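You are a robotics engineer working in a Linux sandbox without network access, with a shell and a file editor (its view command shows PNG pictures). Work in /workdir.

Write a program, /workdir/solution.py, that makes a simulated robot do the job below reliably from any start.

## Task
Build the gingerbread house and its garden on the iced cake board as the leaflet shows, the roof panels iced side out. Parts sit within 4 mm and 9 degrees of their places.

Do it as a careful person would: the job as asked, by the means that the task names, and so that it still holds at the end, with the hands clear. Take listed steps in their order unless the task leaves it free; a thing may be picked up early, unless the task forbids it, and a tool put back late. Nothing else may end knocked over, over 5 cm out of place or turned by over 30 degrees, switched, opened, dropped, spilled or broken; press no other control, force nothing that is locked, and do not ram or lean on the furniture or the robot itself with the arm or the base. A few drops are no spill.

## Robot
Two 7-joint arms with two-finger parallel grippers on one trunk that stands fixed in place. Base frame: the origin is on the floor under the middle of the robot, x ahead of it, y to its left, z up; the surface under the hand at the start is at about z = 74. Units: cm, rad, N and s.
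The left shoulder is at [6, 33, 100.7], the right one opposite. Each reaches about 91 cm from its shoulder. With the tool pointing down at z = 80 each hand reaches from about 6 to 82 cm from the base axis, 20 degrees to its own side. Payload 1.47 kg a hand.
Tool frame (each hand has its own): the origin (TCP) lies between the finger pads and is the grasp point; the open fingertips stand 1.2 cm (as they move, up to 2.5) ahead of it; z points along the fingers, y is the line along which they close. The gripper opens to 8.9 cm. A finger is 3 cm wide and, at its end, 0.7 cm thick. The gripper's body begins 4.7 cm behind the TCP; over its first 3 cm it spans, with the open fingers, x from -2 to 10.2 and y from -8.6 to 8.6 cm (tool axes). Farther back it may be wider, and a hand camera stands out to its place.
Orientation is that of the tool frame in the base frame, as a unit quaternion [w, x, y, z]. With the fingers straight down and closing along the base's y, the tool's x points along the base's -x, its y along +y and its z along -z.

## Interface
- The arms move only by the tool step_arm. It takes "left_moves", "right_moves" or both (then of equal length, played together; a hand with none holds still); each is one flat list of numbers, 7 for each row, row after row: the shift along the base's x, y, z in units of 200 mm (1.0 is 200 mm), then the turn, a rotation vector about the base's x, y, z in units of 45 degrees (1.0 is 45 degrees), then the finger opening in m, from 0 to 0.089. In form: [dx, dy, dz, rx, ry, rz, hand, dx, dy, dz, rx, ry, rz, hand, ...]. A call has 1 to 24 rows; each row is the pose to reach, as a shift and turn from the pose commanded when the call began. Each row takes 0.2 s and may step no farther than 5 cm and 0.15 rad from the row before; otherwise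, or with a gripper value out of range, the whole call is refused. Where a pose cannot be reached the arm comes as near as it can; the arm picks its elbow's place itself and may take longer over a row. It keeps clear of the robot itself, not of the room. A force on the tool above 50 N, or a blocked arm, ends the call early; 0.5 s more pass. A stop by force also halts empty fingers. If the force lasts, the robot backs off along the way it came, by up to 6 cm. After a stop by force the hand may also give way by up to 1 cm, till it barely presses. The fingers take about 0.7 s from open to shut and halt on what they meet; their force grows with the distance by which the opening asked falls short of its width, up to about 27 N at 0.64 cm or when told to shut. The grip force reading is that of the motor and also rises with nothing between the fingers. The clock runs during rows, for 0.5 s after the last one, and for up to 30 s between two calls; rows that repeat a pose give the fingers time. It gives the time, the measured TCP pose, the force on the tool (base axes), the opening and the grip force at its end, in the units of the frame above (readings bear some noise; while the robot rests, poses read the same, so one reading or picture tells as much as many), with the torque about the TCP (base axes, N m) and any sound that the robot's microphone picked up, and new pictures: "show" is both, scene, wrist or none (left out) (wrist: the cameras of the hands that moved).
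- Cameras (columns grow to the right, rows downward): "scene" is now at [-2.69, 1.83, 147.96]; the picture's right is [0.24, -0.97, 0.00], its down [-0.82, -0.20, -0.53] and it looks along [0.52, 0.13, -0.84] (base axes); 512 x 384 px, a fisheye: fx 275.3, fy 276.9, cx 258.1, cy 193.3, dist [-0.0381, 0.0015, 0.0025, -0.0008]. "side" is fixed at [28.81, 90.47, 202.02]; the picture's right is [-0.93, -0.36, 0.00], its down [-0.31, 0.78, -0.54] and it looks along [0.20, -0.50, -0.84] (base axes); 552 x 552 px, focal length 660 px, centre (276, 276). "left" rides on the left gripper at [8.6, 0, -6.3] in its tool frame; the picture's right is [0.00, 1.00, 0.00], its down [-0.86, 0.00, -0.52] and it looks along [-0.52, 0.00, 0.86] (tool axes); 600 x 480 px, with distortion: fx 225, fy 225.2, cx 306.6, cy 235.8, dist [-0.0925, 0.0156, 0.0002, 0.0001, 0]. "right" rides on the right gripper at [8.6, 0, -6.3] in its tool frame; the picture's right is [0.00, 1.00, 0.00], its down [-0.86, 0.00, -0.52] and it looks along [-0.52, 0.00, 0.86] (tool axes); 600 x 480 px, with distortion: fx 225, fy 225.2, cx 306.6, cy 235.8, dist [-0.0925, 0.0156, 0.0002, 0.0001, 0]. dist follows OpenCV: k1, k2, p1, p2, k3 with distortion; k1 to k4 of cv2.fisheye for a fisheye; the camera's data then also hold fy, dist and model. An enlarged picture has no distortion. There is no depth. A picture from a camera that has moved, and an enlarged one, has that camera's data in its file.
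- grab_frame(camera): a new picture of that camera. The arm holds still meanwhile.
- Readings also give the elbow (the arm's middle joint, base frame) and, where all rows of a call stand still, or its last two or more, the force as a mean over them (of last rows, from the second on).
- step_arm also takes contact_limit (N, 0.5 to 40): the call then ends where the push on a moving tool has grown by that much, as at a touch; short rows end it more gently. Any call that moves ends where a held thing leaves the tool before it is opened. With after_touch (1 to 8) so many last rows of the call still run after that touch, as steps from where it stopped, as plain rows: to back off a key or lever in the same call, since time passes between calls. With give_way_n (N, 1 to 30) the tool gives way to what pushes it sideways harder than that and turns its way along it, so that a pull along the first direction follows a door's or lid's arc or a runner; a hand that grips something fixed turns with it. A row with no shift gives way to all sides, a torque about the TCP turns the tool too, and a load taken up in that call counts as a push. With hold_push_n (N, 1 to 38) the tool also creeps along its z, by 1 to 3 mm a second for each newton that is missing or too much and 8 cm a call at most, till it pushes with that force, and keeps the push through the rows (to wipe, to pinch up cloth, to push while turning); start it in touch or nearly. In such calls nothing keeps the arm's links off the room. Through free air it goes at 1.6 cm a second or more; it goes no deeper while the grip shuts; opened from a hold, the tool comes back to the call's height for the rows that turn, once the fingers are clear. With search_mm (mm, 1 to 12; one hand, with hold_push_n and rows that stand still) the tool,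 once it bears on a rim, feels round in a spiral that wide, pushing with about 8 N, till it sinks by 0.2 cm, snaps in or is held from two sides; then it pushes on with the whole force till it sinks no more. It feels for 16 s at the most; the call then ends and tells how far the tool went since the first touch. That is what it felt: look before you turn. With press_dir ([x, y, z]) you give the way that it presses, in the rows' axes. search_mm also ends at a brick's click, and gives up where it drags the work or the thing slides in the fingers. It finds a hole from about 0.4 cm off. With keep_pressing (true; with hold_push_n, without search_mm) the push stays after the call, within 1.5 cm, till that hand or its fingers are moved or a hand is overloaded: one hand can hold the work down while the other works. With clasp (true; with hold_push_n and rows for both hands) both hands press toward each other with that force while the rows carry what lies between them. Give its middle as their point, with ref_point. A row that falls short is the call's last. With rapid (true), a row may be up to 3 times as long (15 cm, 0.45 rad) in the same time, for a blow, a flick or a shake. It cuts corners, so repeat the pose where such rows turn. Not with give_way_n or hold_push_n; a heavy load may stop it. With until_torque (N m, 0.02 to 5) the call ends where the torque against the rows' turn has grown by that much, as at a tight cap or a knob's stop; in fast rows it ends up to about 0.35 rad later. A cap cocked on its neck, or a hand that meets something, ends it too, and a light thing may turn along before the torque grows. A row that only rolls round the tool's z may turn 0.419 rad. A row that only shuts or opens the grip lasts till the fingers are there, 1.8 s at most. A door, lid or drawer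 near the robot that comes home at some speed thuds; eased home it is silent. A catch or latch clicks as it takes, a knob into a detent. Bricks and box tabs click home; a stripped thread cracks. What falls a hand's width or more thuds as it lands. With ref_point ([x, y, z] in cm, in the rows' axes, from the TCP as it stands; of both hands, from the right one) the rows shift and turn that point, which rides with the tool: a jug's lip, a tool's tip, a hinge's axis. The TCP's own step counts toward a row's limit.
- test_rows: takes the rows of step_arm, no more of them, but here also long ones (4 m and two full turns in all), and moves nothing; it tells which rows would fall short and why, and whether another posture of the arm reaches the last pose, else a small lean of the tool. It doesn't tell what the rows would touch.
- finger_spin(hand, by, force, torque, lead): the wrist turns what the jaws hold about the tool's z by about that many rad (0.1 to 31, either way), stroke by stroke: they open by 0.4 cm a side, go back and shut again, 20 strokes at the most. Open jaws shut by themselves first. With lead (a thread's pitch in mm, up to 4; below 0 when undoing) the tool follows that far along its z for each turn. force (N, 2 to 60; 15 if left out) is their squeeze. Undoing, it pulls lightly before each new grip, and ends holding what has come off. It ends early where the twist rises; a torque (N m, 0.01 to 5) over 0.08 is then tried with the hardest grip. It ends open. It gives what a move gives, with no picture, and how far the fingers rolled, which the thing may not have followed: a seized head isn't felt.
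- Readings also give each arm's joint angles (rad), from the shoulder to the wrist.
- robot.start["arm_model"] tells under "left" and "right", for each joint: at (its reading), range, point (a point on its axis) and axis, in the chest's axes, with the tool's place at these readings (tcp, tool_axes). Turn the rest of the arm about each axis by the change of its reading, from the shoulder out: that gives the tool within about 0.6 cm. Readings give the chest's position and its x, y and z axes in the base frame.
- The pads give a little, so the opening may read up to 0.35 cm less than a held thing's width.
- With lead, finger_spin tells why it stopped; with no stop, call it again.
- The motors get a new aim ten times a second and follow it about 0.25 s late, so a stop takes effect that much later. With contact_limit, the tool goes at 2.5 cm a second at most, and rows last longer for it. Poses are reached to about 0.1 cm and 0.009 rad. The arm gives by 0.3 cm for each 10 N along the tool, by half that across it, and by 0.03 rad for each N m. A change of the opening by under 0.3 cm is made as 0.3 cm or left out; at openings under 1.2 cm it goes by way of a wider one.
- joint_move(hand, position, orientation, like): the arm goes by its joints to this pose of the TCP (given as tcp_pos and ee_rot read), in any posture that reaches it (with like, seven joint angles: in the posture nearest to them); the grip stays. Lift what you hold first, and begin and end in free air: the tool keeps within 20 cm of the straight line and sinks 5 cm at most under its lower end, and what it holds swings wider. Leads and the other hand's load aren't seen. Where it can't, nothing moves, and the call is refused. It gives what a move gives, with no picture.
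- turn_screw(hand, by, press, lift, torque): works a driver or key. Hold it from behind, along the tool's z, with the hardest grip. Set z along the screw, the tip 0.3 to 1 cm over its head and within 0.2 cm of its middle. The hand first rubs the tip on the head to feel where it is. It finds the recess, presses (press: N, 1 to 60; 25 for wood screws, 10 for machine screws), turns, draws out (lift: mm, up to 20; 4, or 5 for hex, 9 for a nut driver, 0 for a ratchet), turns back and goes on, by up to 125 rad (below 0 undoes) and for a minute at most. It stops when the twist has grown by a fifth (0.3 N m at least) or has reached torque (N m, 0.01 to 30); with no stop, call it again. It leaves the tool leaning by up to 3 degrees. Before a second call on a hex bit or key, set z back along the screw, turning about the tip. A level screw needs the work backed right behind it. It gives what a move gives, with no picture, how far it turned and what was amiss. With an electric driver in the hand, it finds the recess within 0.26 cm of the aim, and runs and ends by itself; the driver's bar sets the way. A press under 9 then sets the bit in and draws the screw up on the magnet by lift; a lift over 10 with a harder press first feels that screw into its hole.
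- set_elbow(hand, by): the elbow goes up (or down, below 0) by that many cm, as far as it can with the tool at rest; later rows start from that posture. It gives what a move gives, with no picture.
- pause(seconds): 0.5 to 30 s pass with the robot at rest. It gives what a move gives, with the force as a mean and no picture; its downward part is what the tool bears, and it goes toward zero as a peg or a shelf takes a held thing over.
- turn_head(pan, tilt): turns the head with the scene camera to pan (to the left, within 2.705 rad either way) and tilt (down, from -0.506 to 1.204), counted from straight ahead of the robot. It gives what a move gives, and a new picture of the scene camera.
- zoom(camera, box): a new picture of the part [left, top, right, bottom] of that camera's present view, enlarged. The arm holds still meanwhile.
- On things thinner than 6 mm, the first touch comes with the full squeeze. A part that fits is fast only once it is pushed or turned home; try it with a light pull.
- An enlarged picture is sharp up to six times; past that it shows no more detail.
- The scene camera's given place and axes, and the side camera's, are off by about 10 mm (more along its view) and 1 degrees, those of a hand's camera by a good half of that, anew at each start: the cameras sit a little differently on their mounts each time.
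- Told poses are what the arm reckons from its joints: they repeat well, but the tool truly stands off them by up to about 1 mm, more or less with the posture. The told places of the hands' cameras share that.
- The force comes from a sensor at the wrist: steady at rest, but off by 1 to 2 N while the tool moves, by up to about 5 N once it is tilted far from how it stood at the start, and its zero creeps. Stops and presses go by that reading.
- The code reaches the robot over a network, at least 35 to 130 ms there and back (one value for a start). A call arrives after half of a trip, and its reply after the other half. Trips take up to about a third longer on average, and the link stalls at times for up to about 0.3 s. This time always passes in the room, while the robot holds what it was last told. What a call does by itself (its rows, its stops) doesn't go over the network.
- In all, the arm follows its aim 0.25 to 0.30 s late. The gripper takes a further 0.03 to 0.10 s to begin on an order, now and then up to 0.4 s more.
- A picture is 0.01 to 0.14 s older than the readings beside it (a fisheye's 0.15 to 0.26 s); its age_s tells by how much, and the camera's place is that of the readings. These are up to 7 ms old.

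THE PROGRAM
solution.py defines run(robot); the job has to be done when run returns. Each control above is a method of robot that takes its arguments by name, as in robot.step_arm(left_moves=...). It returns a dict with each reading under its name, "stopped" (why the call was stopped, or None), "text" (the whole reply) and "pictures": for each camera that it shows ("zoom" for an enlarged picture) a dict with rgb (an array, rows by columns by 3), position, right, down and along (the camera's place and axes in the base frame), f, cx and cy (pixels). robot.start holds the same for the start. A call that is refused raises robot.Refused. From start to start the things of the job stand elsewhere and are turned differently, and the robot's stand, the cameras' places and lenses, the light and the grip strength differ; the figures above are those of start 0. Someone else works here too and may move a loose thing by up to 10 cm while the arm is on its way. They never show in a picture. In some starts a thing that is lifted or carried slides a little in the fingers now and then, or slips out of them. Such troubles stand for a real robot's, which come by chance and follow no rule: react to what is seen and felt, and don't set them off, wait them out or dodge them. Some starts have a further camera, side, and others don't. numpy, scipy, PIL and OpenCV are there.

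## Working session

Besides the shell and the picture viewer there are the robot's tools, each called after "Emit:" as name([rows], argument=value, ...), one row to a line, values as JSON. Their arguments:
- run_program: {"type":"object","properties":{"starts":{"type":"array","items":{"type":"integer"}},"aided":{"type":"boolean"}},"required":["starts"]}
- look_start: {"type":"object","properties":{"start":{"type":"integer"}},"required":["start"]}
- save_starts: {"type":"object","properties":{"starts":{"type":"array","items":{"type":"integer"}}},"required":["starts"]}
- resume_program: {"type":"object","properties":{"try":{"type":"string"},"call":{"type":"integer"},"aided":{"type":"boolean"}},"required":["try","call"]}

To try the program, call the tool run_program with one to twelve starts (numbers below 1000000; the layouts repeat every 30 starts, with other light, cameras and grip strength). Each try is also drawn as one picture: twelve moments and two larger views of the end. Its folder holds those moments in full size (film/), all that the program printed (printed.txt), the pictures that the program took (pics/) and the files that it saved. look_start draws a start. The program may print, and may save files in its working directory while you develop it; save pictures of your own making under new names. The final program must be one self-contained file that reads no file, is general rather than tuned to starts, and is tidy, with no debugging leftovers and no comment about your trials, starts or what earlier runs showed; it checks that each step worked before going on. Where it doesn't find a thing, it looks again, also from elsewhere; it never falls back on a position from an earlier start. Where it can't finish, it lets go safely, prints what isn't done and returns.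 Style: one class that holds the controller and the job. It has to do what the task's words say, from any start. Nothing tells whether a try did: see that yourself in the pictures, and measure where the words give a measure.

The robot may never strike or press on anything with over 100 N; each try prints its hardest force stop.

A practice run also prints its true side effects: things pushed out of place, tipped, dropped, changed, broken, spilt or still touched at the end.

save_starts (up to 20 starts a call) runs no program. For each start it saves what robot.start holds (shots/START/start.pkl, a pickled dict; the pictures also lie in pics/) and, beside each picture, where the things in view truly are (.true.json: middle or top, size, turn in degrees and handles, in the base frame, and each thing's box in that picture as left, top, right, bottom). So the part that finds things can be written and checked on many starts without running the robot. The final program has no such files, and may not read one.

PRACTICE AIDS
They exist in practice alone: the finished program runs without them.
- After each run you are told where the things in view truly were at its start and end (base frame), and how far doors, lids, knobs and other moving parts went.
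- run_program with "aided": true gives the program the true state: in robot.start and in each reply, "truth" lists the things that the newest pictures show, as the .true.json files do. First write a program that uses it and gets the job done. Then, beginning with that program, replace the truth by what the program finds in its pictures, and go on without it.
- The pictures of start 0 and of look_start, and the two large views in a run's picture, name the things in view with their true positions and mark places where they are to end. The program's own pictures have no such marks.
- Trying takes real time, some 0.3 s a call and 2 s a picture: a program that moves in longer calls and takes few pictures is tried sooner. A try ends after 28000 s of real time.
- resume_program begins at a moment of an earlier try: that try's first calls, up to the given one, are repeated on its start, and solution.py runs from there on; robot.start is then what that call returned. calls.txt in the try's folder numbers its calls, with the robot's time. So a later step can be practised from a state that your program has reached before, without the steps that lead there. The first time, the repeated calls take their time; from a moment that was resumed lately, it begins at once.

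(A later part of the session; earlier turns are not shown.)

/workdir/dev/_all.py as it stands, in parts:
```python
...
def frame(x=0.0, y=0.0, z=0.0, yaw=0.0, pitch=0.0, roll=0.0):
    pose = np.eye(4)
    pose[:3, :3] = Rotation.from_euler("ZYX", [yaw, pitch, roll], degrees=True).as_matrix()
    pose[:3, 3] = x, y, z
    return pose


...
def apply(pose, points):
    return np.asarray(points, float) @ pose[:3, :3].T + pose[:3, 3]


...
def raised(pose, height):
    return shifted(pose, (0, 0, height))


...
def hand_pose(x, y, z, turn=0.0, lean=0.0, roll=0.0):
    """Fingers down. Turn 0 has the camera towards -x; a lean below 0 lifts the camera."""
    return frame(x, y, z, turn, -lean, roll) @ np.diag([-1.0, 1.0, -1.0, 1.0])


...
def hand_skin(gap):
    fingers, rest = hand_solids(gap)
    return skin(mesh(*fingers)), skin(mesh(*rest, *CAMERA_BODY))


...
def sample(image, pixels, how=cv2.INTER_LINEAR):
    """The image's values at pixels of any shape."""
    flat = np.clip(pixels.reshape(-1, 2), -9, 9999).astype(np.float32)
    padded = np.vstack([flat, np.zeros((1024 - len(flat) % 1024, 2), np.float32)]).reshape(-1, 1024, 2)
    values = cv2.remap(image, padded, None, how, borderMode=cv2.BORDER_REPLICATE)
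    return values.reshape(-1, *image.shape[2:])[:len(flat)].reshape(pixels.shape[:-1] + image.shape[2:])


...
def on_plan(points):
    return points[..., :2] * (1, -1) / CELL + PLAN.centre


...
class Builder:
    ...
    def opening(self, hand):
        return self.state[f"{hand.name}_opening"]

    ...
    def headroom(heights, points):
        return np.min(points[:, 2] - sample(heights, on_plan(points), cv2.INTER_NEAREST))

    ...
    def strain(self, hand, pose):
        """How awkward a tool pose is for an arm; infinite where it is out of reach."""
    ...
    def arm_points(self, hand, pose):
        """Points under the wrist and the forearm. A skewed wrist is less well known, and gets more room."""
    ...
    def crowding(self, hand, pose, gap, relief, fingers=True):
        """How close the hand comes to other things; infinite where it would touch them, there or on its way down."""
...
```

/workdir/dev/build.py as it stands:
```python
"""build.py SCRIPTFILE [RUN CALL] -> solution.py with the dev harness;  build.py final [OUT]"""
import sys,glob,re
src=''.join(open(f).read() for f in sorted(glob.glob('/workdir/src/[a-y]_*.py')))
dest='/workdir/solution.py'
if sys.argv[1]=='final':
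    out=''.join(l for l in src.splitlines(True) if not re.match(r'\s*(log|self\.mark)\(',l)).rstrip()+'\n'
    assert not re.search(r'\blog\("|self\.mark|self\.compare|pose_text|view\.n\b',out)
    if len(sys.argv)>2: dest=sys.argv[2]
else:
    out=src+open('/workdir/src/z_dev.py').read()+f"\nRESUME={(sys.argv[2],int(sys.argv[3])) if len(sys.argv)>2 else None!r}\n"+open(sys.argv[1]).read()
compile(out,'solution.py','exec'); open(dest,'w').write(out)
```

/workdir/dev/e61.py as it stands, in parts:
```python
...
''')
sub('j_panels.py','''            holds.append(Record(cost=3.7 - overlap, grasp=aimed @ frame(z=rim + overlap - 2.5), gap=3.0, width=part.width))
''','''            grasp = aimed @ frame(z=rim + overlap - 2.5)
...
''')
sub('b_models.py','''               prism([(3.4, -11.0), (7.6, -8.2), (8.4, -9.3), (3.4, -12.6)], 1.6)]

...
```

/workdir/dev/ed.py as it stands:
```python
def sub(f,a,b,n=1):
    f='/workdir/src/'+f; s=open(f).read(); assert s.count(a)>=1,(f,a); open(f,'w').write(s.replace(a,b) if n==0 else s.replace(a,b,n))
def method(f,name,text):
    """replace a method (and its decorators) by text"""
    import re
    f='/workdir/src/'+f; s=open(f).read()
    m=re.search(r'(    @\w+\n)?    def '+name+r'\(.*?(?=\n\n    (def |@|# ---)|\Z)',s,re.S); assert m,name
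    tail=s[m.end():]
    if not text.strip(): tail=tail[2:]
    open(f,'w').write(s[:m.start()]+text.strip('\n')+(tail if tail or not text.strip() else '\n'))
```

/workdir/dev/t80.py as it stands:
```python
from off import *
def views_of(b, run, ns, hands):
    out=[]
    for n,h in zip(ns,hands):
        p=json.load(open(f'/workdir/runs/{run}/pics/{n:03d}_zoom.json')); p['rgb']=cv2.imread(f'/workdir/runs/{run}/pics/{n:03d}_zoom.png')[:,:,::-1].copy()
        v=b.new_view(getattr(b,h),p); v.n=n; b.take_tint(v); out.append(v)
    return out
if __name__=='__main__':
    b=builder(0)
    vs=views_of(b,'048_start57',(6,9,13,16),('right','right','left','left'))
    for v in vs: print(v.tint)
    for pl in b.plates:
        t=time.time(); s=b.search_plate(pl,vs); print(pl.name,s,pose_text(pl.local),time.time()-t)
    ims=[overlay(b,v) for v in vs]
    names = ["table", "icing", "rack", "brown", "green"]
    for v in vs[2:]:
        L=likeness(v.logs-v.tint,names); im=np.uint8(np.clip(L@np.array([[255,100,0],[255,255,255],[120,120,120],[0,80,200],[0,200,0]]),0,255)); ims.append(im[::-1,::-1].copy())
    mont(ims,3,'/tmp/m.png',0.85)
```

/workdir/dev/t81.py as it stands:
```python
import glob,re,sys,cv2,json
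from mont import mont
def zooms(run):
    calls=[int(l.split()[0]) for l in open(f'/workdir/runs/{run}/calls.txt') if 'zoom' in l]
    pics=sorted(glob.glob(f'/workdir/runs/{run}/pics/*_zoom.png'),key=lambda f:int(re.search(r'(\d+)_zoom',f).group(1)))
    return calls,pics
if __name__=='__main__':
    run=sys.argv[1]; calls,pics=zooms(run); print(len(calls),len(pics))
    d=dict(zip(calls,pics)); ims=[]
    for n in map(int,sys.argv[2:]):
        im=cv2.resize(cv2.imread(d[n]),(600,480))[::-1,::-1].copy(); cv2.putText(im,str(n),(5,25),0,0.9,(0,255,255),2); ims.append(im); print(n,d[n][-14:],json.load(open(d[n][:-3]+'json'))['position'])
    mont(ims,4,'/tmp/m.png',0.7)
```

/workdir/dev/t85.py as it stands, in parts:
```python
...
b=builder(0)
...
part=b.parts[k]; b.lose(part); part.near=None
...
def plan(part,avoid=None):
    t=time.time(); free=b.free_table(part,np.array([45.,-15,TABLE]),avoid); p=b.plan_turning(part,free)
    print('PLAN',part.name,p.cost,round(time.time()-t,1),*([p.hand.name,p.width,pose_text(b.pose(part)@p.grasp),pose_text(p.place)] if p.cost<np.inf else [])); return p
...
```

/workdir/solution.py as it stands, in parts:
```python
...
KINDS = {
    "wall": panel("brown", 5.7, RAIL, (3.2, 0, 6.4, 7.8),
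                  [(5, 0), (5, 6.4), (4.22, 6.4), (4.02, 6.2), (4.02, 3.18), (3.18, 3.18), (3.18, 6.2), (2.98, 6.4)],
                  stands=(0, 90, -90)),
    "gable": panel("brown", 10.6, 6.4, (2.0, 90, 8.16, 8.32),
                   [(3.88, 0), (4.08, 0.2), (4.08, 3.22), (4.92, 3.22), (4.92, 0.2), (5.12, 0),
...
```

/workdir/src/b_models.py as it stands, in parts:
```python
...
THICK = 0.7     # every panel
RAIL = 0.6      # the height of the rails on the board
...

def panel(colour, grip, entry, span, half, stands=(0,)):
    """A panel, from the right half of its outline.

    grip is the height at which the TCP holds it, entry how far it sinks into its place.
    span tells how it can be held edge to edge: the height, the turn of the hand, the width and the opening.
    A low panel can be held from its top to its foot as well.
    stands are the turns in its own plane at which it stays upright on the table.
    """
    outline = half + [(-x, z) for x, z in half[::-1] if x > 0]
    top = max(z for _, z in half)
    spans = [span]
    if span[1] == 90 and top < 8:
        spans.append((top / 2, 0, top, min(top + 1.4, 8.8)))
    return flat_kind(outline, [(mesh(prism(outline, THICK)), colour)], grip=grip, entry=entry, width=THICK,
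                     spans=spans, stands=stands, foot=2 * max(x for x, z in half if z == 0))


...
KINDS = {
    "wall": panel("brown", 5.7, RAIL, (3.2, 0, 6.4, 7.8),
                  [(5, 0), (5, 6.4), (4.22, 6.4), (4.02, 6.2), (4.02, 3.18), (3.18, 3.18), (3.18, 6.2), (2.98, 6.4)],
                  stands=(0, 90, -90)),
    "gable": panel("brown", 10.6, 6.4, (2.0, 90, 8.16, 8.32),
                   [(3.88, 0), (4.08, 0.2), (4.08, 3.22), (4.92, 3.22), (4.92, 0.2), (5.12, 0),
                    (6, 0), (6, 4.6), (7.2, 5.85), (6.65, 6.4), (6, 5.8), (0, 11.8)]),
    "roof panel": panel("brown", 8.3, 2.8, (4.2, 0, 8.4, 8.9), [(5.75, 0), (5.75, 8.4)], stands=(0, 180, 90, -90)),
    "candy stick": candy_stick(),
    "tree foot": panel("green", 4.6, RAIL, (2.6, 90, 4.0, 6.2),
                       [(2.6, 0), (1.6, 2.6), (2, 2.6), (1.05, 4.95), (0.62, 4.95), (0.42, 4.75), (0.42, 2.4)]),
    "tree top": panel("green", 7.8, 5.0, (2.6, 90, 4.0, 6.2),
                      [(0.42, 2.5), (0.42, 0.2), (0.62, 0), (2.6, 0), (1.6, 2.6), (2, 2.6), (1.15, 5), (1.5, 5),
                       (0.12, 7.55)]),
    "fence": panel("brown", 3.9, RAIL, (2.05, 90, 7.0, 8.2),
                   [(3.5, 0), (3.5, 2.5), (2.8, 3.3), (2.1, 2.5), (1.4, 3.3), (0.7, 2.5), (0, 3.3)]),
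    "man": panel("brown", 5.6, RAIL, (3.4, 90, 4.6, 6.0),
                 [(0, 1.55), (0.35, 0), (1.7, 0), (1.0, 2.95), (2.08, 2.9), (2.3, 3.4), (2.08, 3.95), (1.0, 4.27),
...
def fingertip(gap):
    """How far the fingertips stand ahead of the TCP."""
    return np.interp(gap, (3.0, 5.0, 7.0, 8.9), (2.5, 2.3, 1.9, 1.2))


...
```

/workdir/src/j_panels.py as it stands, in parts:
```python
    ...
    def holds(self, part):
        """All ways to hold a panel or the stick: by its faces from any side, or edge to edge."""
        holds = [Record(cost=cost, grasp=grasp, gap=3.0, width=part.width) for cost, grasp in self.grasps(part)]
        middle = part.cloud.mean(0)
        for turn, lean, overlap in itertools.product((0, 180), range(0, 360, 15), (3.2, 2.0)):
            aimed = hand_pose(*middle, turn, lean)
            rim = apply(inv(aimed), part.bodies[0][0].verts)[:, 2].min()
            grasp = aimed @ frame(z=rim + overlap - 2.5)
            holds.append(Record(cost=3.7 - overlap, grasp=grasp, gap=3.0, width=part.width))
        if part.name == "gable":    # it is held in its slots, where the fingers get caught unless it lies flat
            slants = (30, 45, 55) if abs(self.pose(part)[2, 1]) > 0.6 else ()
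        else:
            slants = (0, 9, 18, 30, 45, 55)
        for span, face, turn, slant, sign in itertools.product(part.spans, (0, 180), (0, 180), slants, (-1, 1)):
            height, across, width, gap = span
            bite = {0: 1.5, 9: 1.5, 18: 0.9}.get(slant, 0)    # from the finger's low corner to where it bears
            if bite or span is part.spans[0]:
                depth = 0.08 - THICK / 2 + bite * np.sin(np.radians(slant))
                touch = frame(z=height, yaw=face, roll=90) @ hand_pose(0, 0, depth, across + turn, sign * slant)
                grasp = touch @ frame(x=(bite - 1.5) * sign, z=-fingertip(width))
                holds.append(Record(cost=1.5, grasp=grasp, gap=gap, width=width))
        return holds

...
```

```bash
cd /workdir/dev; python - <<'E'
from ed import *
sub('b_models.py','''def panel(colour, grip, entry, span, half, stands=(0,)):''','''def panel(colour, grip, entry, spans, half, stands=(0,)):''')
sub('b_models.py','''    span tells how it can be held edge to edge: the height, the turn of the hand, the width and the opening.
    A low panel can be held from its top to its foot as well.
''','''    spans tell how it can be held edge to edge, best first: the height, the turn of the hand, the width and the opening.
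''')
sub('b_models.py','''    top = max(z for _, z in half)
    spans = [span]
    if span[1] == 90 and top < 8:
        spans.append((top / 2, 0, top, min(top + 1.4, 8.8)))
''','')
sub('b_models.py','RAIL, (3.2, 0, 6.4, 7.8),','RAIL, [(3.2, 0, 6.4, 7.8)],')
sub('b_models.py','6.4, (2.0, 90, 8.16, 8.32),','6.4, [(2.0, 90, 8.16, 8.32)],')
sub('b_models.py','2.8, (4.2, 0, 8.4, 8.9), [(5.75, 0), (5.75, 8.4)], stands','2.8, [(4.2, 0, 8.4, 8.9)], [(5.75, 0), (5.75, 8.4)], stands')
sub('b_models.py','4.6, RAIL, (2.6, 90, 4.0, 6.2),','4.6, RAIL, [(2.6, 90, 4.0, 6.2), (2.5, 0, 4.95, 6.3)],')
sub('b_models.py','7.8, 5.0, (2.6, 90, 4.0, 6.2),','7.8, 5.0, [(2.6, 90, 4.0, 6.2), (5.6, 90, 3.0, 4.4), (3.8, 0, 7.55, 8.8)],')
sub('b_models.py','3.9, RAIL, (2.05, 90, 7.0, 8.2),','3.9, RAIL, [(2.05, 90, 7.0, 8.2), (1.65, 0, 3.3, 4.7)],')
sub('b_models.py','5.6, RAIL, (3.4, 90, 4.6, 6.0),','5.6, RAIL, [(3.4, 90, 4.6, 6.0), (3.07, 0, 6.15, 7.5)],')
sub('j_panels.py','''        for span, face, turn, slant, sign in itertools.product(part.spans, (0, 180), (0, 180), slants, (-1, 1)):
            height, across, width, gap = span
            bite = {0: 1.5, 9: 1.5, 18: 0.9}.get(slant, 0)    # from the finger's low corner to where it bears
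            if bite or span is part.spans[0]:
                depth = 0.08 - THICK / 2 + bite * np.sin(np.radians(slant))
                touch = frame(z=height, yaw=face, roll=90) @ hand_pose(0, 0, depth, across + turn, sign * slant)
                grasp = touch @ frame(x=(bite - 1.5) * sign, z=-fingertip(width))
                holds.append(Record(cost=1.5, grasp=grasp, gap=gap, width=width))
''','''        for (rank, span), face, turn, slant, sign, shallow in itertools.product(
                enumerate(part.spans), (0, 180), (0, 180), slants, (-1, 1), (0, 0.2)):
            height, across, width, gap = span
            bite = {0: 1.5, 9: 1.5, 18: 0.9}.get(slant, 0)    # from the finger's low corner to where it bears
            if bite or not (rank or shallow):
                depth = 0.08 - THICK / 2 + bite * np.sin(np.radians(slant)) + shallow
                touch = frame(z=height, yaw=face, roll=90) @ hand_pose(0, 0, depth, across + turn, sign * slant)
                grasp = touch @ frame(x=(bite - 1.5) * sign, z=-fingertip(width))
                holds.append(Record(cost=1.5 + 2 * rank + 15 * shallow, grasp=grasp, gap=gap, width=width))
''')
E
(timeout 200 python t85.py 1 > /tmp/a1.txt 2>&1 & sed 's/^print(b.locate(part,cs,pt,None).*/b.note(part,frame(77.62,-17.14,73.72,14.95,0,-90))/' t85.py > t87.py; timeout 200 python t87.py 0 > /tmp/a0.txt 2>&1; wait); grep -v candid /tmp/a0.txt | cut -c1-150; grep -v candid /tmp/a1.txt | cut -c1-150; sed -n 1,135p ../src/l_handle.py
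```

```text
True [ 58.99 -30.    74.  ] ypr [-98.63   0.     0.  ]
PLAN tree top 66.5890505235382 2.2 right 7.55 [ 76.68 -13.46  76.03] ypr [ 14.95 -18.   180.  ] [ 57.27 -55.73  74.35] ypr [-15.   0. -90.]
PLAN tree top 3.2226844061831663 1.0 right 4.0 [ 58.11 -52.61  76.84] ypr [-105.  -45. -180.] [ 40. -45.  74.] ypr [-15.   0.   0.]
True [ 58.99 -26.5   74.  ] ypr [-84.75   0.     0.  ]
0.3316412859560068
0.7601476014760148
0.7274220032840722
   located 1.87 0.47 [ 63.35 -24.09  76.49] ypr [ 114.68  -19.53 -103.05]
   located 1.74 0.14 [ 58.59 -27.5   74.64] ypr [-34.22  14.06 -77.46]
   located 1.73 0.12 [ 57.35 -24.37  76.06] ypr [-104.12   22.01  -98.62]
True [ 63.35 -24.09  76.97] ypr [ 114.68  -19.53 -103.05]
PLAN tree top inf 2.3
PLAN man 0.0 0.9 right 0.7 [ 59.53 -21.43  80.6 ] ypr [ 95.25   0.   180.  ] [44. -9. 74.] ypr [-60.   0.   0.]
True
PLAN tree top inf 2.1
PLAN man 0.0 1.1 right 0.7 [ 60.44 -31.39  80.6 ] ypr [ 95.25   0.   180.  ] [ 38. -13.  74.] ypr [150.   0.   0.]
True
PLAN tree top inf 2.3
PLAN fence 0.0 0.7 right 0.7 [ 54.01 -21.44  78.9 ] ypr [ 95.25   0.   180.  ] [ 54. -51.  74.] ypr [-165.    0.    0.]
True
PLAN tree top inf 2.2
PLAN fence 0.0 0.9 right 0.7 [ 55.01 -32.39  78.9 ] ypr [ 95.25   0.   180.  ] [52. -9. 74.] ypr [-135.    0.    0.]
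True
PLAN tree top inf 2.8

    # ------------------------------------------------------------ taking parts and setting them down

    def squeeze(self, hand, part, width):
        """Shuts the fingers. Tells whether the part is between them.

        A gumdrop gets some 5 N in one go: more would dent it, and after a fainter touch the gripper tries again, hard.
        """
        if hand.gap > width + 0.9:
            self.grip(hand, width + 0.6)
        if not part.soft:
            return -0.4 < self.grip(hand, 0) - width < 0.2 + 0.1 * width
        for gap in width - 6.5 / self.strength - np.array([0.0, 0.2]):
            if self.grip(hand, gap) > width + 0.3:
                self.grip(hand, gap)
            if self.grip_force(hand) > 1.2 and self.opening(hand) > gap + 0.03:
                return True
            self.grip(hand, width + 0.6)
        return False

    def close_on(self, hand, part, grasp, width):
        """Lowers the open fingers over a part, shuts them and lifts it a little."""
        pose, gap = self.pose(part) @ grasp, hand.gap
        self.servo(hand, backed(pose, max(0, self.tool(hand)[2, 3] - pose[2, 3] - 2.5)), 0.08)
        self.feel(hand, pose, 4 if part.loose else 6, 0.35)
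        if norm((self.tool(hand) - pose)[:3, 3]) < 0.25 and self.squeeze(hand, part, width):
            seen = inv(self.tool(hand)) @ self.pose(part)
            part.on, part.local = hand, inv(grasp)
            part.local[[0, 2], 3] = seen[[0, 2], 3]
            log("   gripped", hand.gap, self.opening(hand), self.grip_force(hand))
            self.lift(hand, 2, stride=0.8)
            return
        log("   missed", six_of(inv(pose) @ self.tool(hand)), self.opening(hand), self.grip_force(hand))
        self.grip(hand, gap)
        self.glide(hand, backed(self.tool(hand), 5), stride=1.5)
        part.loose = True
        raise Trouble(f"the {part.name} did not come between the fingers")

    def pick(self, part, plan):
        """Looks once more from above a part, and takes it."""
        hand = plan.hand
        hand.gap = plan.gap
        self.travel(hand, self.within_reach(hand, backed(self.pose(part) @ plan.grasp, 7)), rest=2)
        if not part.loose:
            view = self.confirm(part.rack, hand)
        else:
            view = self.snap(hand, np.vstack([self.extent(part) + 1.5 * way for way in grid((-1, 1), (-1, 1), (0,))]))
        if part.soft:
            stands = self.pose(part)[2, 2] > 0.7
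            self.fit(part, [view], (0.5, 0.5, 0, 0, 0, 0) if stands else (0, 0.5, 0.5, 10, 0, 0), 0.5)
        elif part.name == "candy stick":
            self.fit(part, [view], (0.2, 0.2 if part.loose else 0.05, 0, 0, 0, 0.3), 0.3)
        elif part.loose:
            flat = abs(self.pose(part)[2, 1]) > 0.7
            self.fit(part, [view], (0.2, 0, 0.2, 0, 1, 0) if flat else (0.1, 0.2, 0, 0, 0, 1), 0.3)
        log("   coverage", round(self.coverage(part, [view]), 2), self.compare(part))
        if self.coverage(part, [view]) < 0.3:
            self.lose(part)
            raise Trouble(f"the {part.name} is not where it was")
        self.close_on(hand, part, plan.grasp, plan.width)

    def let_go(self, hand, gap):
        """Opens the fingers a little, and draws them off along themselves."""
        self.grip(hand, gap)
        self.glide(hand, self.tool(hand) @ frame(z=-3.5), stride=0.6)
        self.lift(hand, 3.5, rest=2)

    def ferry(self, part, avoid=None):
        """Brings a part to a free and handy spot of the table, and stands it up there if it can."""
        handy = np.array([45.0, self.middle(part)[1] / 2 if part.soft else 15 * part.rack.hand.side, TABLE])
        free = self.free_table(part, handy, avoid)
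        plan = self.plan_gumdrop(part, free.points, 0.25, (0, 15, 30)) if part.soft else self.plan_turning(part, free)
        if part.soft and plan.cost == np.inf:
            plan = self.plan_gumdrop(part, free.points, 0.1, ())
        part.stuck = plan.cost == np.inf
        if part.stuck:
            raise OutOfReach(f"no way to take the {part.name}")
        log("   ferry", round(plan.cost, 1), plan.hand.name, plan.gap, pose_text(plan.grasp), pose_text(plan.place))
        hand = plan.hand
        self.pick(part, plan)
        goal = plan.place @ inv(part.local)
        self.travel(hand, self.within_reach(hand, raised(goal, 4)), rest=2)
        self.feel(hand, raised(goal, -0.05 if part.soft else -0.2), 3, 0.15)
        log("   set down", self.tool(hand)[2, 3] - goal[2, 3], self.compare(part))
        self.attach(part, None, plan.rest)
        part.loose = True
        self.let_go(hand, plan.gap)

    def make_room(self, part):
        """Ferries away the nearest unbuilt part that may keep the hands from another. Tells whether there was one."""
        def room(other):
            return norm((self.middle(other) - middle)[:2]) - (part.size + other.size) / 2

        middle = self.middle(part)
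        others = [other for other in self.parts if not (other is part or other.done or other.local is None)]
        for other in sorted((other for other in others if room(other) < 4), key=room):
            with contextlib.suppress(OutOfReach):
                if other.loose:
                    self.find(other)
                self.ferry(other, norm((plan_points() - middle)[..., :2], axis=-1) < part.size / 2 + 6)
                return True
        return False

    def straighten(self, part):
        """Tips a leaning panel upright on its foot, with a hand that does not lean along. Tells whether it set to."""
        leaning = self.pose(part)
        lean = np.degrees(np.arctan2(leaning[2, 1], leaning[2, 2]))
        if part.soft or not part.spans or not 4 < abs(lean) < 26:
            return False
        upright, relief = leaning @ frame(roll=-lean), self.relief(part)
        aside = (part.grip - 0.8) * np.tan(np.radians(-lean)) * upright[:3, 1]
        ends = upright @ np.array([grasp for _, grasp in self.grasps(part)])
        for gap, hand in itertools.product((3.6, 2.6), self.free_hands(leaning[:3, 3])):
            onward = [self.strain(hand, end) + self.crowding(hand, end, gap, relief) for end in ends]
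            cost, start = self.easiest(hand, shifted(ends, aside), gap, relief, np.array(onward))
            log("   straighten", round(lean, 1), gap, hand.name, cost, aside, self.compare(part))
            if cost < np.inf:
                hand.gap = gap
                self.travel(hand, self.within_reach(hand, backed(start, 7)), rest=2)
                self.servo(hand, backed(start, 4), 0.08)
                if not self.feel(hand, start, 3, 0.35):
                    self.feel(hand, shifted(start, -aside), 3, 0.25)
                    self.squeeze(hand, part, part.width)
                    self.attach(part, part.on, upright)
                self.let_go(hand, gap)
                return True
        return False

    def stand(self, hand, part):
        """Stands the held part upright on a free spot of the table close by, and lets go."""
        here, foot = self.tool(hand), -part.bodies[0][0].verts[:, 2].min()
        free = self.free_table(part, here[:3, 3])
        places = shifted(TURNS, free.points[:, None]) if part.soft else self.laid_out(part, frame(z=foot), free)
        poses = places.reshape(-1, 4, 4) @ inv(part.local)
        detour = (norm((poses - here)[:, :2, 3], axis=1) / 15
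```

```bash
cd /workdir/dev; cat > t88.py <<'E'
s=open('t85.py').read().split("p=plan(part)")[0]
exec(s)
for p in b.parts:
    if p.name in('man','fence'): p.local=None
pose,relief=b.pose(part),b.relief(part); x=b.right
for i,h in enumerate(b.holds(part)):
    P=pose@h.grasp
    if -P[2,2]>0.55 and b.strain(x,P[None])[0]<2:
        tips,body=(apply(raised(P,.1),q) for q in hand_skin(h.gap))
        hr=tips[:,2]-sample(relief.tight,on_plan(tips),cv2.INTER_NEAREST); j=hr.argmin()
        print(i,h.width,h.cost,round(-P[2,2],2),'tips',round(hr[j],2),'at z',round(tips[j,2],2),'body',round(b.headroom(relief.tight,body),1),'arm',round(b.headroom(relief.wide,b.arm_points(x,P)),1),b.crowding(x,raised(P,.1),h.gap,relief))
E
timeout 100 python t88.py 1 2>&1 | grep -v candid
```

```text
True [ 58.99 -26.5   74.  ] ypr [-84.75   0.     0.  ]
0.3316412859560068
0.7601476014760148
0.7274220032840722
   located 1.87 0.47 [ 63.35 -24.09  76.49] ypr [ 114.68  -19.53 -103.05]
   located 1.74 0.14 [ 58.59 -27.5   74.64] ypr [-34.22  14.06 -77.46]
   located 1.73 0.12 [ 57.35 -24.37  76.06] ypr [-104.12   22.01  -98.62]
True [ 63.35 -24.09  76.97] ypr [ 114.68  -19.53 -103.05]
106 4.0 1.5 0.92 tips -0.28 at z 75.67 body 2.5 arm 12.7 inf
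107 4.0 4.5 0.92 tips -0.09 at z 75.86 body 2.7 arm 12.8 inf
108 4.0 1.5 0.92 tips -0.28 at z 75.67 body 2.5 arm 12.7 inf
109 4.0 4.5 0.92 tips -0.09 at z 75.86 body 2.7 arm 12.8 inf
110 4.0 1.5 0.87 tips -0.34 at z 75.61 body 2.4 arm 11.6 inf
111 4.0 4.5 0.87 tips -0.15 at z 75.8 body 2.6 arm 11.8 inf
112 4.0 1.5 0.94 tips -0.52 at z 75.43 body 3.3 arm 13.6 inf
113 4.0 4.5 0.94 tips -0.33 at z 75.62 body 3.5 arm 13.8 inf
116 4.0 1.5 0.94 tips -0.19 at z 75.76 body 3.8 arm 13.9 inf
117 4.0 4.5 0.94 tips -0.06 at z 75.89 body 3.8 arm 14.1 inf
119 4.0 1.5 0.9 tips -0.14 at z 75.81 body 3.5 arm 13.5 inf
178 3.0 3.5 0.92 tips -0.55 at z 74.45 body 2.3 arm 12.1 inf
179 3.0 6.5 0.92 tips -0.47 at z 75.48 body 2.5 arm 12.3 inf
180 3.0 3.5 0.92 tips -0.55 at z 74.45 body 2.3 arm 12.1 inf
181 3.0 6.5 0.92 tips -0.47 at z 75.48 body 2.5 arm 12.3 inf
182 3.0 3.5 0.87 tips -0.56 at z 74.44 body 2.6 arm 11.1 inf
183 3.0 6.5 0.87 tips -0.38 at z 74.62 body 2.7 arm 11.3 inf
184 3.0 3.5 0.94 tips -0.37 at z 75.58 body 2.6 arm 13.1 inf
185 3.0 6.5 0.94 tips -0.18 at z 75.77 body 2.7 arm 13.3 inf
188 3.0 3.5 0.94 tips -0.29 at z 75.61 body 2.6 arm 13.4 inf
189 3.0 6.5 0.94 tips -0.16 at z 75.79 body 2.8 arm 13.6 inf
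226 7.55 5.5 0.92 tips -1.13 at z 74.82 body 2.5 arm 11.8 inf
227 7.55 8.5 0.92 tips -0.95 at z 75.0 body 2.7 arm 11.9 inf
228 7.55 5.5 0.92 tips -1.13 at z 74.82 body 2.5 arm 11.8 inf
229 7.55 8.5 0.92 tips -0.95 at z 75.0 body 2.7 arm 11.9 inf
230 7.55 5.5 0.96 tips -0.66 at z 75.29 body 3.1 arm 13.4 inf
231 7.55 8.5 0.96 tips -0.48 at z 75.47 body 3.3 arm 13.6 inf
232 7.55 5.5 0.85 tips -1.17 at z 74.78 body 2.3 arm 10.6 inf
233 7.55 8.5 0.85 tips -0.99 at z 74.96 body 2.5 arm 10.8 inf
234 7.55 5.5 0.98 tips -0.37 at z 75.58 body 3.4 arm 14.4 inf
235 7.55 8.5 0.98 tips -0.18 at z 75.77 body 3.6 arm 14.6 inf
236 7.55 5.5 0.77 tips -0.43 at z 75.52 body 1.8 arm 9.2 inf
237 7.55 8.5 0.77 tips -0.83 at z 75.12 body 2.0 arm 9.3 inf
238 7.55 5.5 0.92 tips -1.13 at z 74.82 body 2.5 arm 11.8 inf
239 7.55 8.5 0.92 tips -0.95 at z 75.0 body 2.7 arm 11.9 inf
240 7.55 5.5 0.92 tips -1.13 at z 74.82 body 2.5 arm 11.8 inf
241 7.55 8.5 0.92 tips -0.95 at z 75.0 body 2.7 arm 11.9 inf
242 7.55 5.5 0.85 tips -1.17 at z 74.78 body 2.3 arm 10.6 inf
243 7.55 8.5 0.85 tips -0.99 at z 74.96 body 2.5 arm 10.8 inf
244 7.55 5.5 0.96 tips -0.66 at z 75.29 body 3.1 arm 13.4 inf
245 7.55 8.5 0.96 tips -0.48 at z 75.47 body 3.3 arm 13.6 inf
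246 7.55 5.5 0.77 tips -0.43 at z 75.52 body 2.2 arm 9.2 inf
247 7.55 8.5 0.77 tips -0.83 at z 75.12 body 2.3 arm 9.3 inf
248 7.55 5.5 0.98 tips -0.37 at z 75.58 body 3.4 arm 14.4 inf
249 7.55 8.5 0.98 tips -0.18 at z 75.77 body 3.6 arm 14.6 inf
```

```bash
cd /workdir/dev; python - <<'E'
from ed import *
sub('j_panels.py','(-1, 1), (0, 0.2)):','(-1, 1), (0, 0.2, 0.36)):')
E
timeout 200 python t85.py 1 2>&1 | grep PLAN | cut -c1-150; grep -n "def fetch" -A95 ../src/l_handle.py; grep -n "stuck" ../src/*.py
```

```text
PLAN tree top inf 2.8
PLAN man 0.0 1.1 right 0.7 [ 59.53 -21.43  80.6 ] ypr [ 95.25   0.   180.  ] [44. -9. 74.] ypr [-60.   0.   0.]
PLAN tree top inf 2.3
PLAN man 0.0 0.9 right 0.7 [ 60.44 -31.39  80.6 ] ypr [ 95.25   0.   180.  ] [ 38. -13.  74.] ypr [150.   0.   0.]
PLAN tree top 67.30680174561273 2.5 right 4.0 [ 60.93 -26.02  79.05] ypr [  26.34    4.67 -160.4 ] [ 43.27 -51.73  74.35] ypr [-15.   0. -90.]
304:    def fetch(self, part):
305-        """Takes a part so that it can go into its place, by way of the table if need be.
306-
307-        Gives the plan for it, or nothing if the part turns out to sit in its place.
308-        """
309-        for attempt in range(7):
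310-            if part.loose:
311-                self.find(part)
312-                if self.seated(part):
313-                    return None
314-            plan = self.plan_placing(part)
315-            if plan.cost < np.inf and part.name == "roof panel":
316-                self.check_icing(plan.hand, part)
317-                plan = self.plan_placing(part)
318-            if plan.cost < np.inf and not (part.soft and plan.onward > 3 and attempt == 0 and not part.stuck):
319-                log("   plan", round(plan.cost, 1), plan.hand.name, pose_text(self.pose(part)), pose_text(plan.grasp))
320-                self.pick(part, plan)
321-                return plan
322-            if not part.loose or attempt and self.pose(part)[2, 2] > 0.98:
323-                break
324-            try:
325-                if not self.straighten(part):
326-                    self.ferry(part)
327-            except OutOfReach:
328-                if not self.make_room(part):
329-                    raise
330-        raise OutOfReach(f"no way to bring the {part.name} to its place")
331-
332-    def install(self, part):
333-        """Brings a part to its place."""
334-        if self.held(part) and self.opening(part.on) > part.width + 1:
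335-            self.release()
336-        plan = None if self.held(part) else self.fetch(part)
337-        if self.held(part):
338-            cost, place = self.choose_place(part.on, part, inv(part.local), self.relief())
339-            if cost == np.inf and plan is None:
340-                raise OutOfReach(f"no way to place the {part.name}")
341-            self.put(part.on, part, place if cost < np.inf else inv(self.board.local) @ plan.place)
../src/d_head.py:29:                             loose=rack is None, stuck=False, done=False, jams=0)
../src/h_layout.py:45:            total += (30 if stray.stuck else 3) * ~self.passes(stray, plate, 0, shifts)
../src/h_layout.py:85:                if not (stray.stuck or self.passes(stray, plate, 0, shift)):
../src/l_handle.py:75:        part.stuck = plan.cost == np.inf
../src/l_handle.py:76:        if part.stuck:
../src/l_handle.py:318:            if plan.cost < np.inf and not (part.soft and plan.onward > 3 and attempt == 0 and not part.stuck):
../src/z_dev.py:63:            if not hasattr(t, 'stuck'): t.stuck = False
```

```bash
cd /workdir; python dev/build.py final && cp solution.py dev/final_v4.py && cp -r src dev/src_bak10; awk 'length>120{print FILENAME": "FNR": "length}' solution.py; python -m pyflakes solution.py 2>&1 | head; python -c "
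import solution; print(len(open('solution.py').read().splitlines()), [ (k,v.spans) for k,v in solution.KINDS.items() if not v.soft])"; grep -n "^import\|^from" solution.py; grep -n "def check_load" -A16 solution.py; diff dev/final_v3.py solution.py | grep '^>' | cut -c1-125
```

```text
python3.13: No module named pyflakes
2117 [('wall', [(3.2, 0, 6.4, 7.8)]), ('gable', [(2.0, 90, 8.16, 8.32)]), ('roof panel', [(4.2, 0, 8.4, 8.9)]), ('candy stick', []), ('tree foot', [(2.6, 90, 4.0, 6.2), (2.5, 0, 4.95, 6.3)]), ('tree top', [(2.6, 90, 4.0, 6.2), (5.6, 90, 3.0, 4.4), (3.8, 0, 7.55, 8.8)]), ('fence', [(2.05, 90, 7.0, 8.2), (1.65, 0, 3.3, 4.7)]), ('man', [(3.4, 90, 4.6, 6.0), (3.07, 0, 6.15, 7.5)])]
6:import contextlib
7:import functools
8:import itertools
9:from types import SimpleNamespace as Record
11:import cv2
12:import numpy as np
13:from numpy.linalg import inv, norm
14:from scipy.optimize import least_squares
15:from scipy.spatial.transform import Rotation
652:    def check_load(self, hand):
653-        """Makes sure that a held part is still between the fingers."""
654-        part = self.load(hand)
655-        if part is None:
656-            return
657-        slack = self.grip_force(hand) < 1 and self.opening(hand) < hand.gap + 0.07
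658-        if "left the tool" in (self.state["stopped"] or "") or (slack if part.soft else self.opening(hand) < 0.3):
659-            self.lose(part)
660-            self.grip(hand, 3.0)
661-            raise Trouble(f"the {part.name} has slipped out of the fingers")
662-
663-    def between(self, hand, start, goal, shares):
664-        """Poses from start to goal, turned the way round that the last joint allows."""
665-        swing = unit(np.cross(start[:3, 2], goal[:3, 2])) * angle_between(start[:3, 2], goal[:3, 2])
666-        wanted = self.wrist(hand, goal).twist - self.wrist(hand, start).twist
667-        spin = heading((inv(nudge(np.r_[0, 0, 0, swing]) @ start) @ goal)[:3, 0])
668-        if abs(spin) > 20:
> def panel(colour, grip, entry, spans, half, stands=(0,)):
>     spans tell how it can be held edge to edge, best first: the height, the turn of the hand, the width and the opening.
>                      spans=spans, stands=stands, foot=2 * max(x for x, z in half if z == 0))
>     "wall": panel("brown", 5.7, RAIL, [(3.2, 0, 6.4, 7.8)],
>     "gable": panel("brown", 10.6, 6.4, [(2.0, 90, 8.16, 8.32)],
>     "roof panel": panel("brown", 8.3, 2.8, [(4.2, 0, 8.4, 8.9)], [(5.75, 0), (5.75, 8.4)], stands=(0, 180, 90, -90)),
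>     "tree foot": panel("green", 4.6, RAIL, [(2.6, 90, 4.0, 6.2), (2.5, 0, 4.95, 6.3)],
>     "tree top": panel("green", 7.8, 5.0, [(2.6, 90, 4.0, 6.2), (5.6, 90, 3.0, 4.4), (3.8, 0, 7.55, 8.8)],
>     "fence": panel("brown", 3.9, RAIL, [(2.05, 90, 7.0, 8.2), (1.65, 0, 3.3, 4.7)],
>     "man": panel("brown", 5.6, RAIL, [(3.4, 90, 4.6, 6.0), (3.07, 0, 6.15, 7.5)],
>         if part.name == "gable":    # it is held in its slots, where the fingers get caught unless it lies flat
>             slants = (30, 45, 55) if abs(self.pose(part)[2, 1]) > 0.6 else ()
>         else:
>             slants = (0, 9, 18, 30, 45, 55)
>         for (rank, span), face, turn, slant, sign, shallow in itertools.product(
>                 enumerate(part.spans), (0, 180), (0, 180), slants, (-1, 1), (0, 0.2, 0.36)):
>             height, across, width, gap = span
>             bite = {0: 1.5, 9: 1.5, 18: 0.9}.get(slant, 0)    # from the finger's low corner to where it bears
>             if bite or not (rank or shallow):
>                 depth = 0.08 - THICK / 2 + bite * np.sin(np.radians(slant)) + shallow
>                 touch = frame(z=height, yaw=face, roll=90) @ hand_pose(0, 0, depth, across + turn, sign * slant)
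>                 grasp = touch @ frame(x=(bite - 1.5) * sign, z=-fingertip(width))
>                 holds.append(Record(cost=1.5 + 2 * rank + 15 * shallow, grasp=grasp, gap=gap, width=width))
>         """Brings a part to a free and handy spot of the table, and stands it up there if it can."""
>         part.loose = True
>     def make_room(self, part):
>         """Ferries away the nearest unbuilt part that may keep the hands from another. Tells whether there was one."""
>         def room(other):
>             return norm((self.middle(other) - middle)[:2]) - (part.size + other.size) / 2
> 
>         middle = self.middle(part)
>         others = [other for other in self.parts if not (other is part or other.done or other.local is None)]
>         for other in sorted((other for other in others if room(other) < 4), key=room):
>             with contextlib.suppress(OutOfReach):
>                 if other.loose:
>                     self.find(other)
>                 self.ferry(other, norm((plan_points() - middle)[..., :2], axis=-1) < part.size / 2 + 6)
>                 return True
>         return False
> 
>         for attempt in range(7):
>             try:
>                 if not self.straighten(part):
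>                     self.ferry(part)
>             except OutOfReach:
>                 if not self.make_room(part):
>                     raise
```

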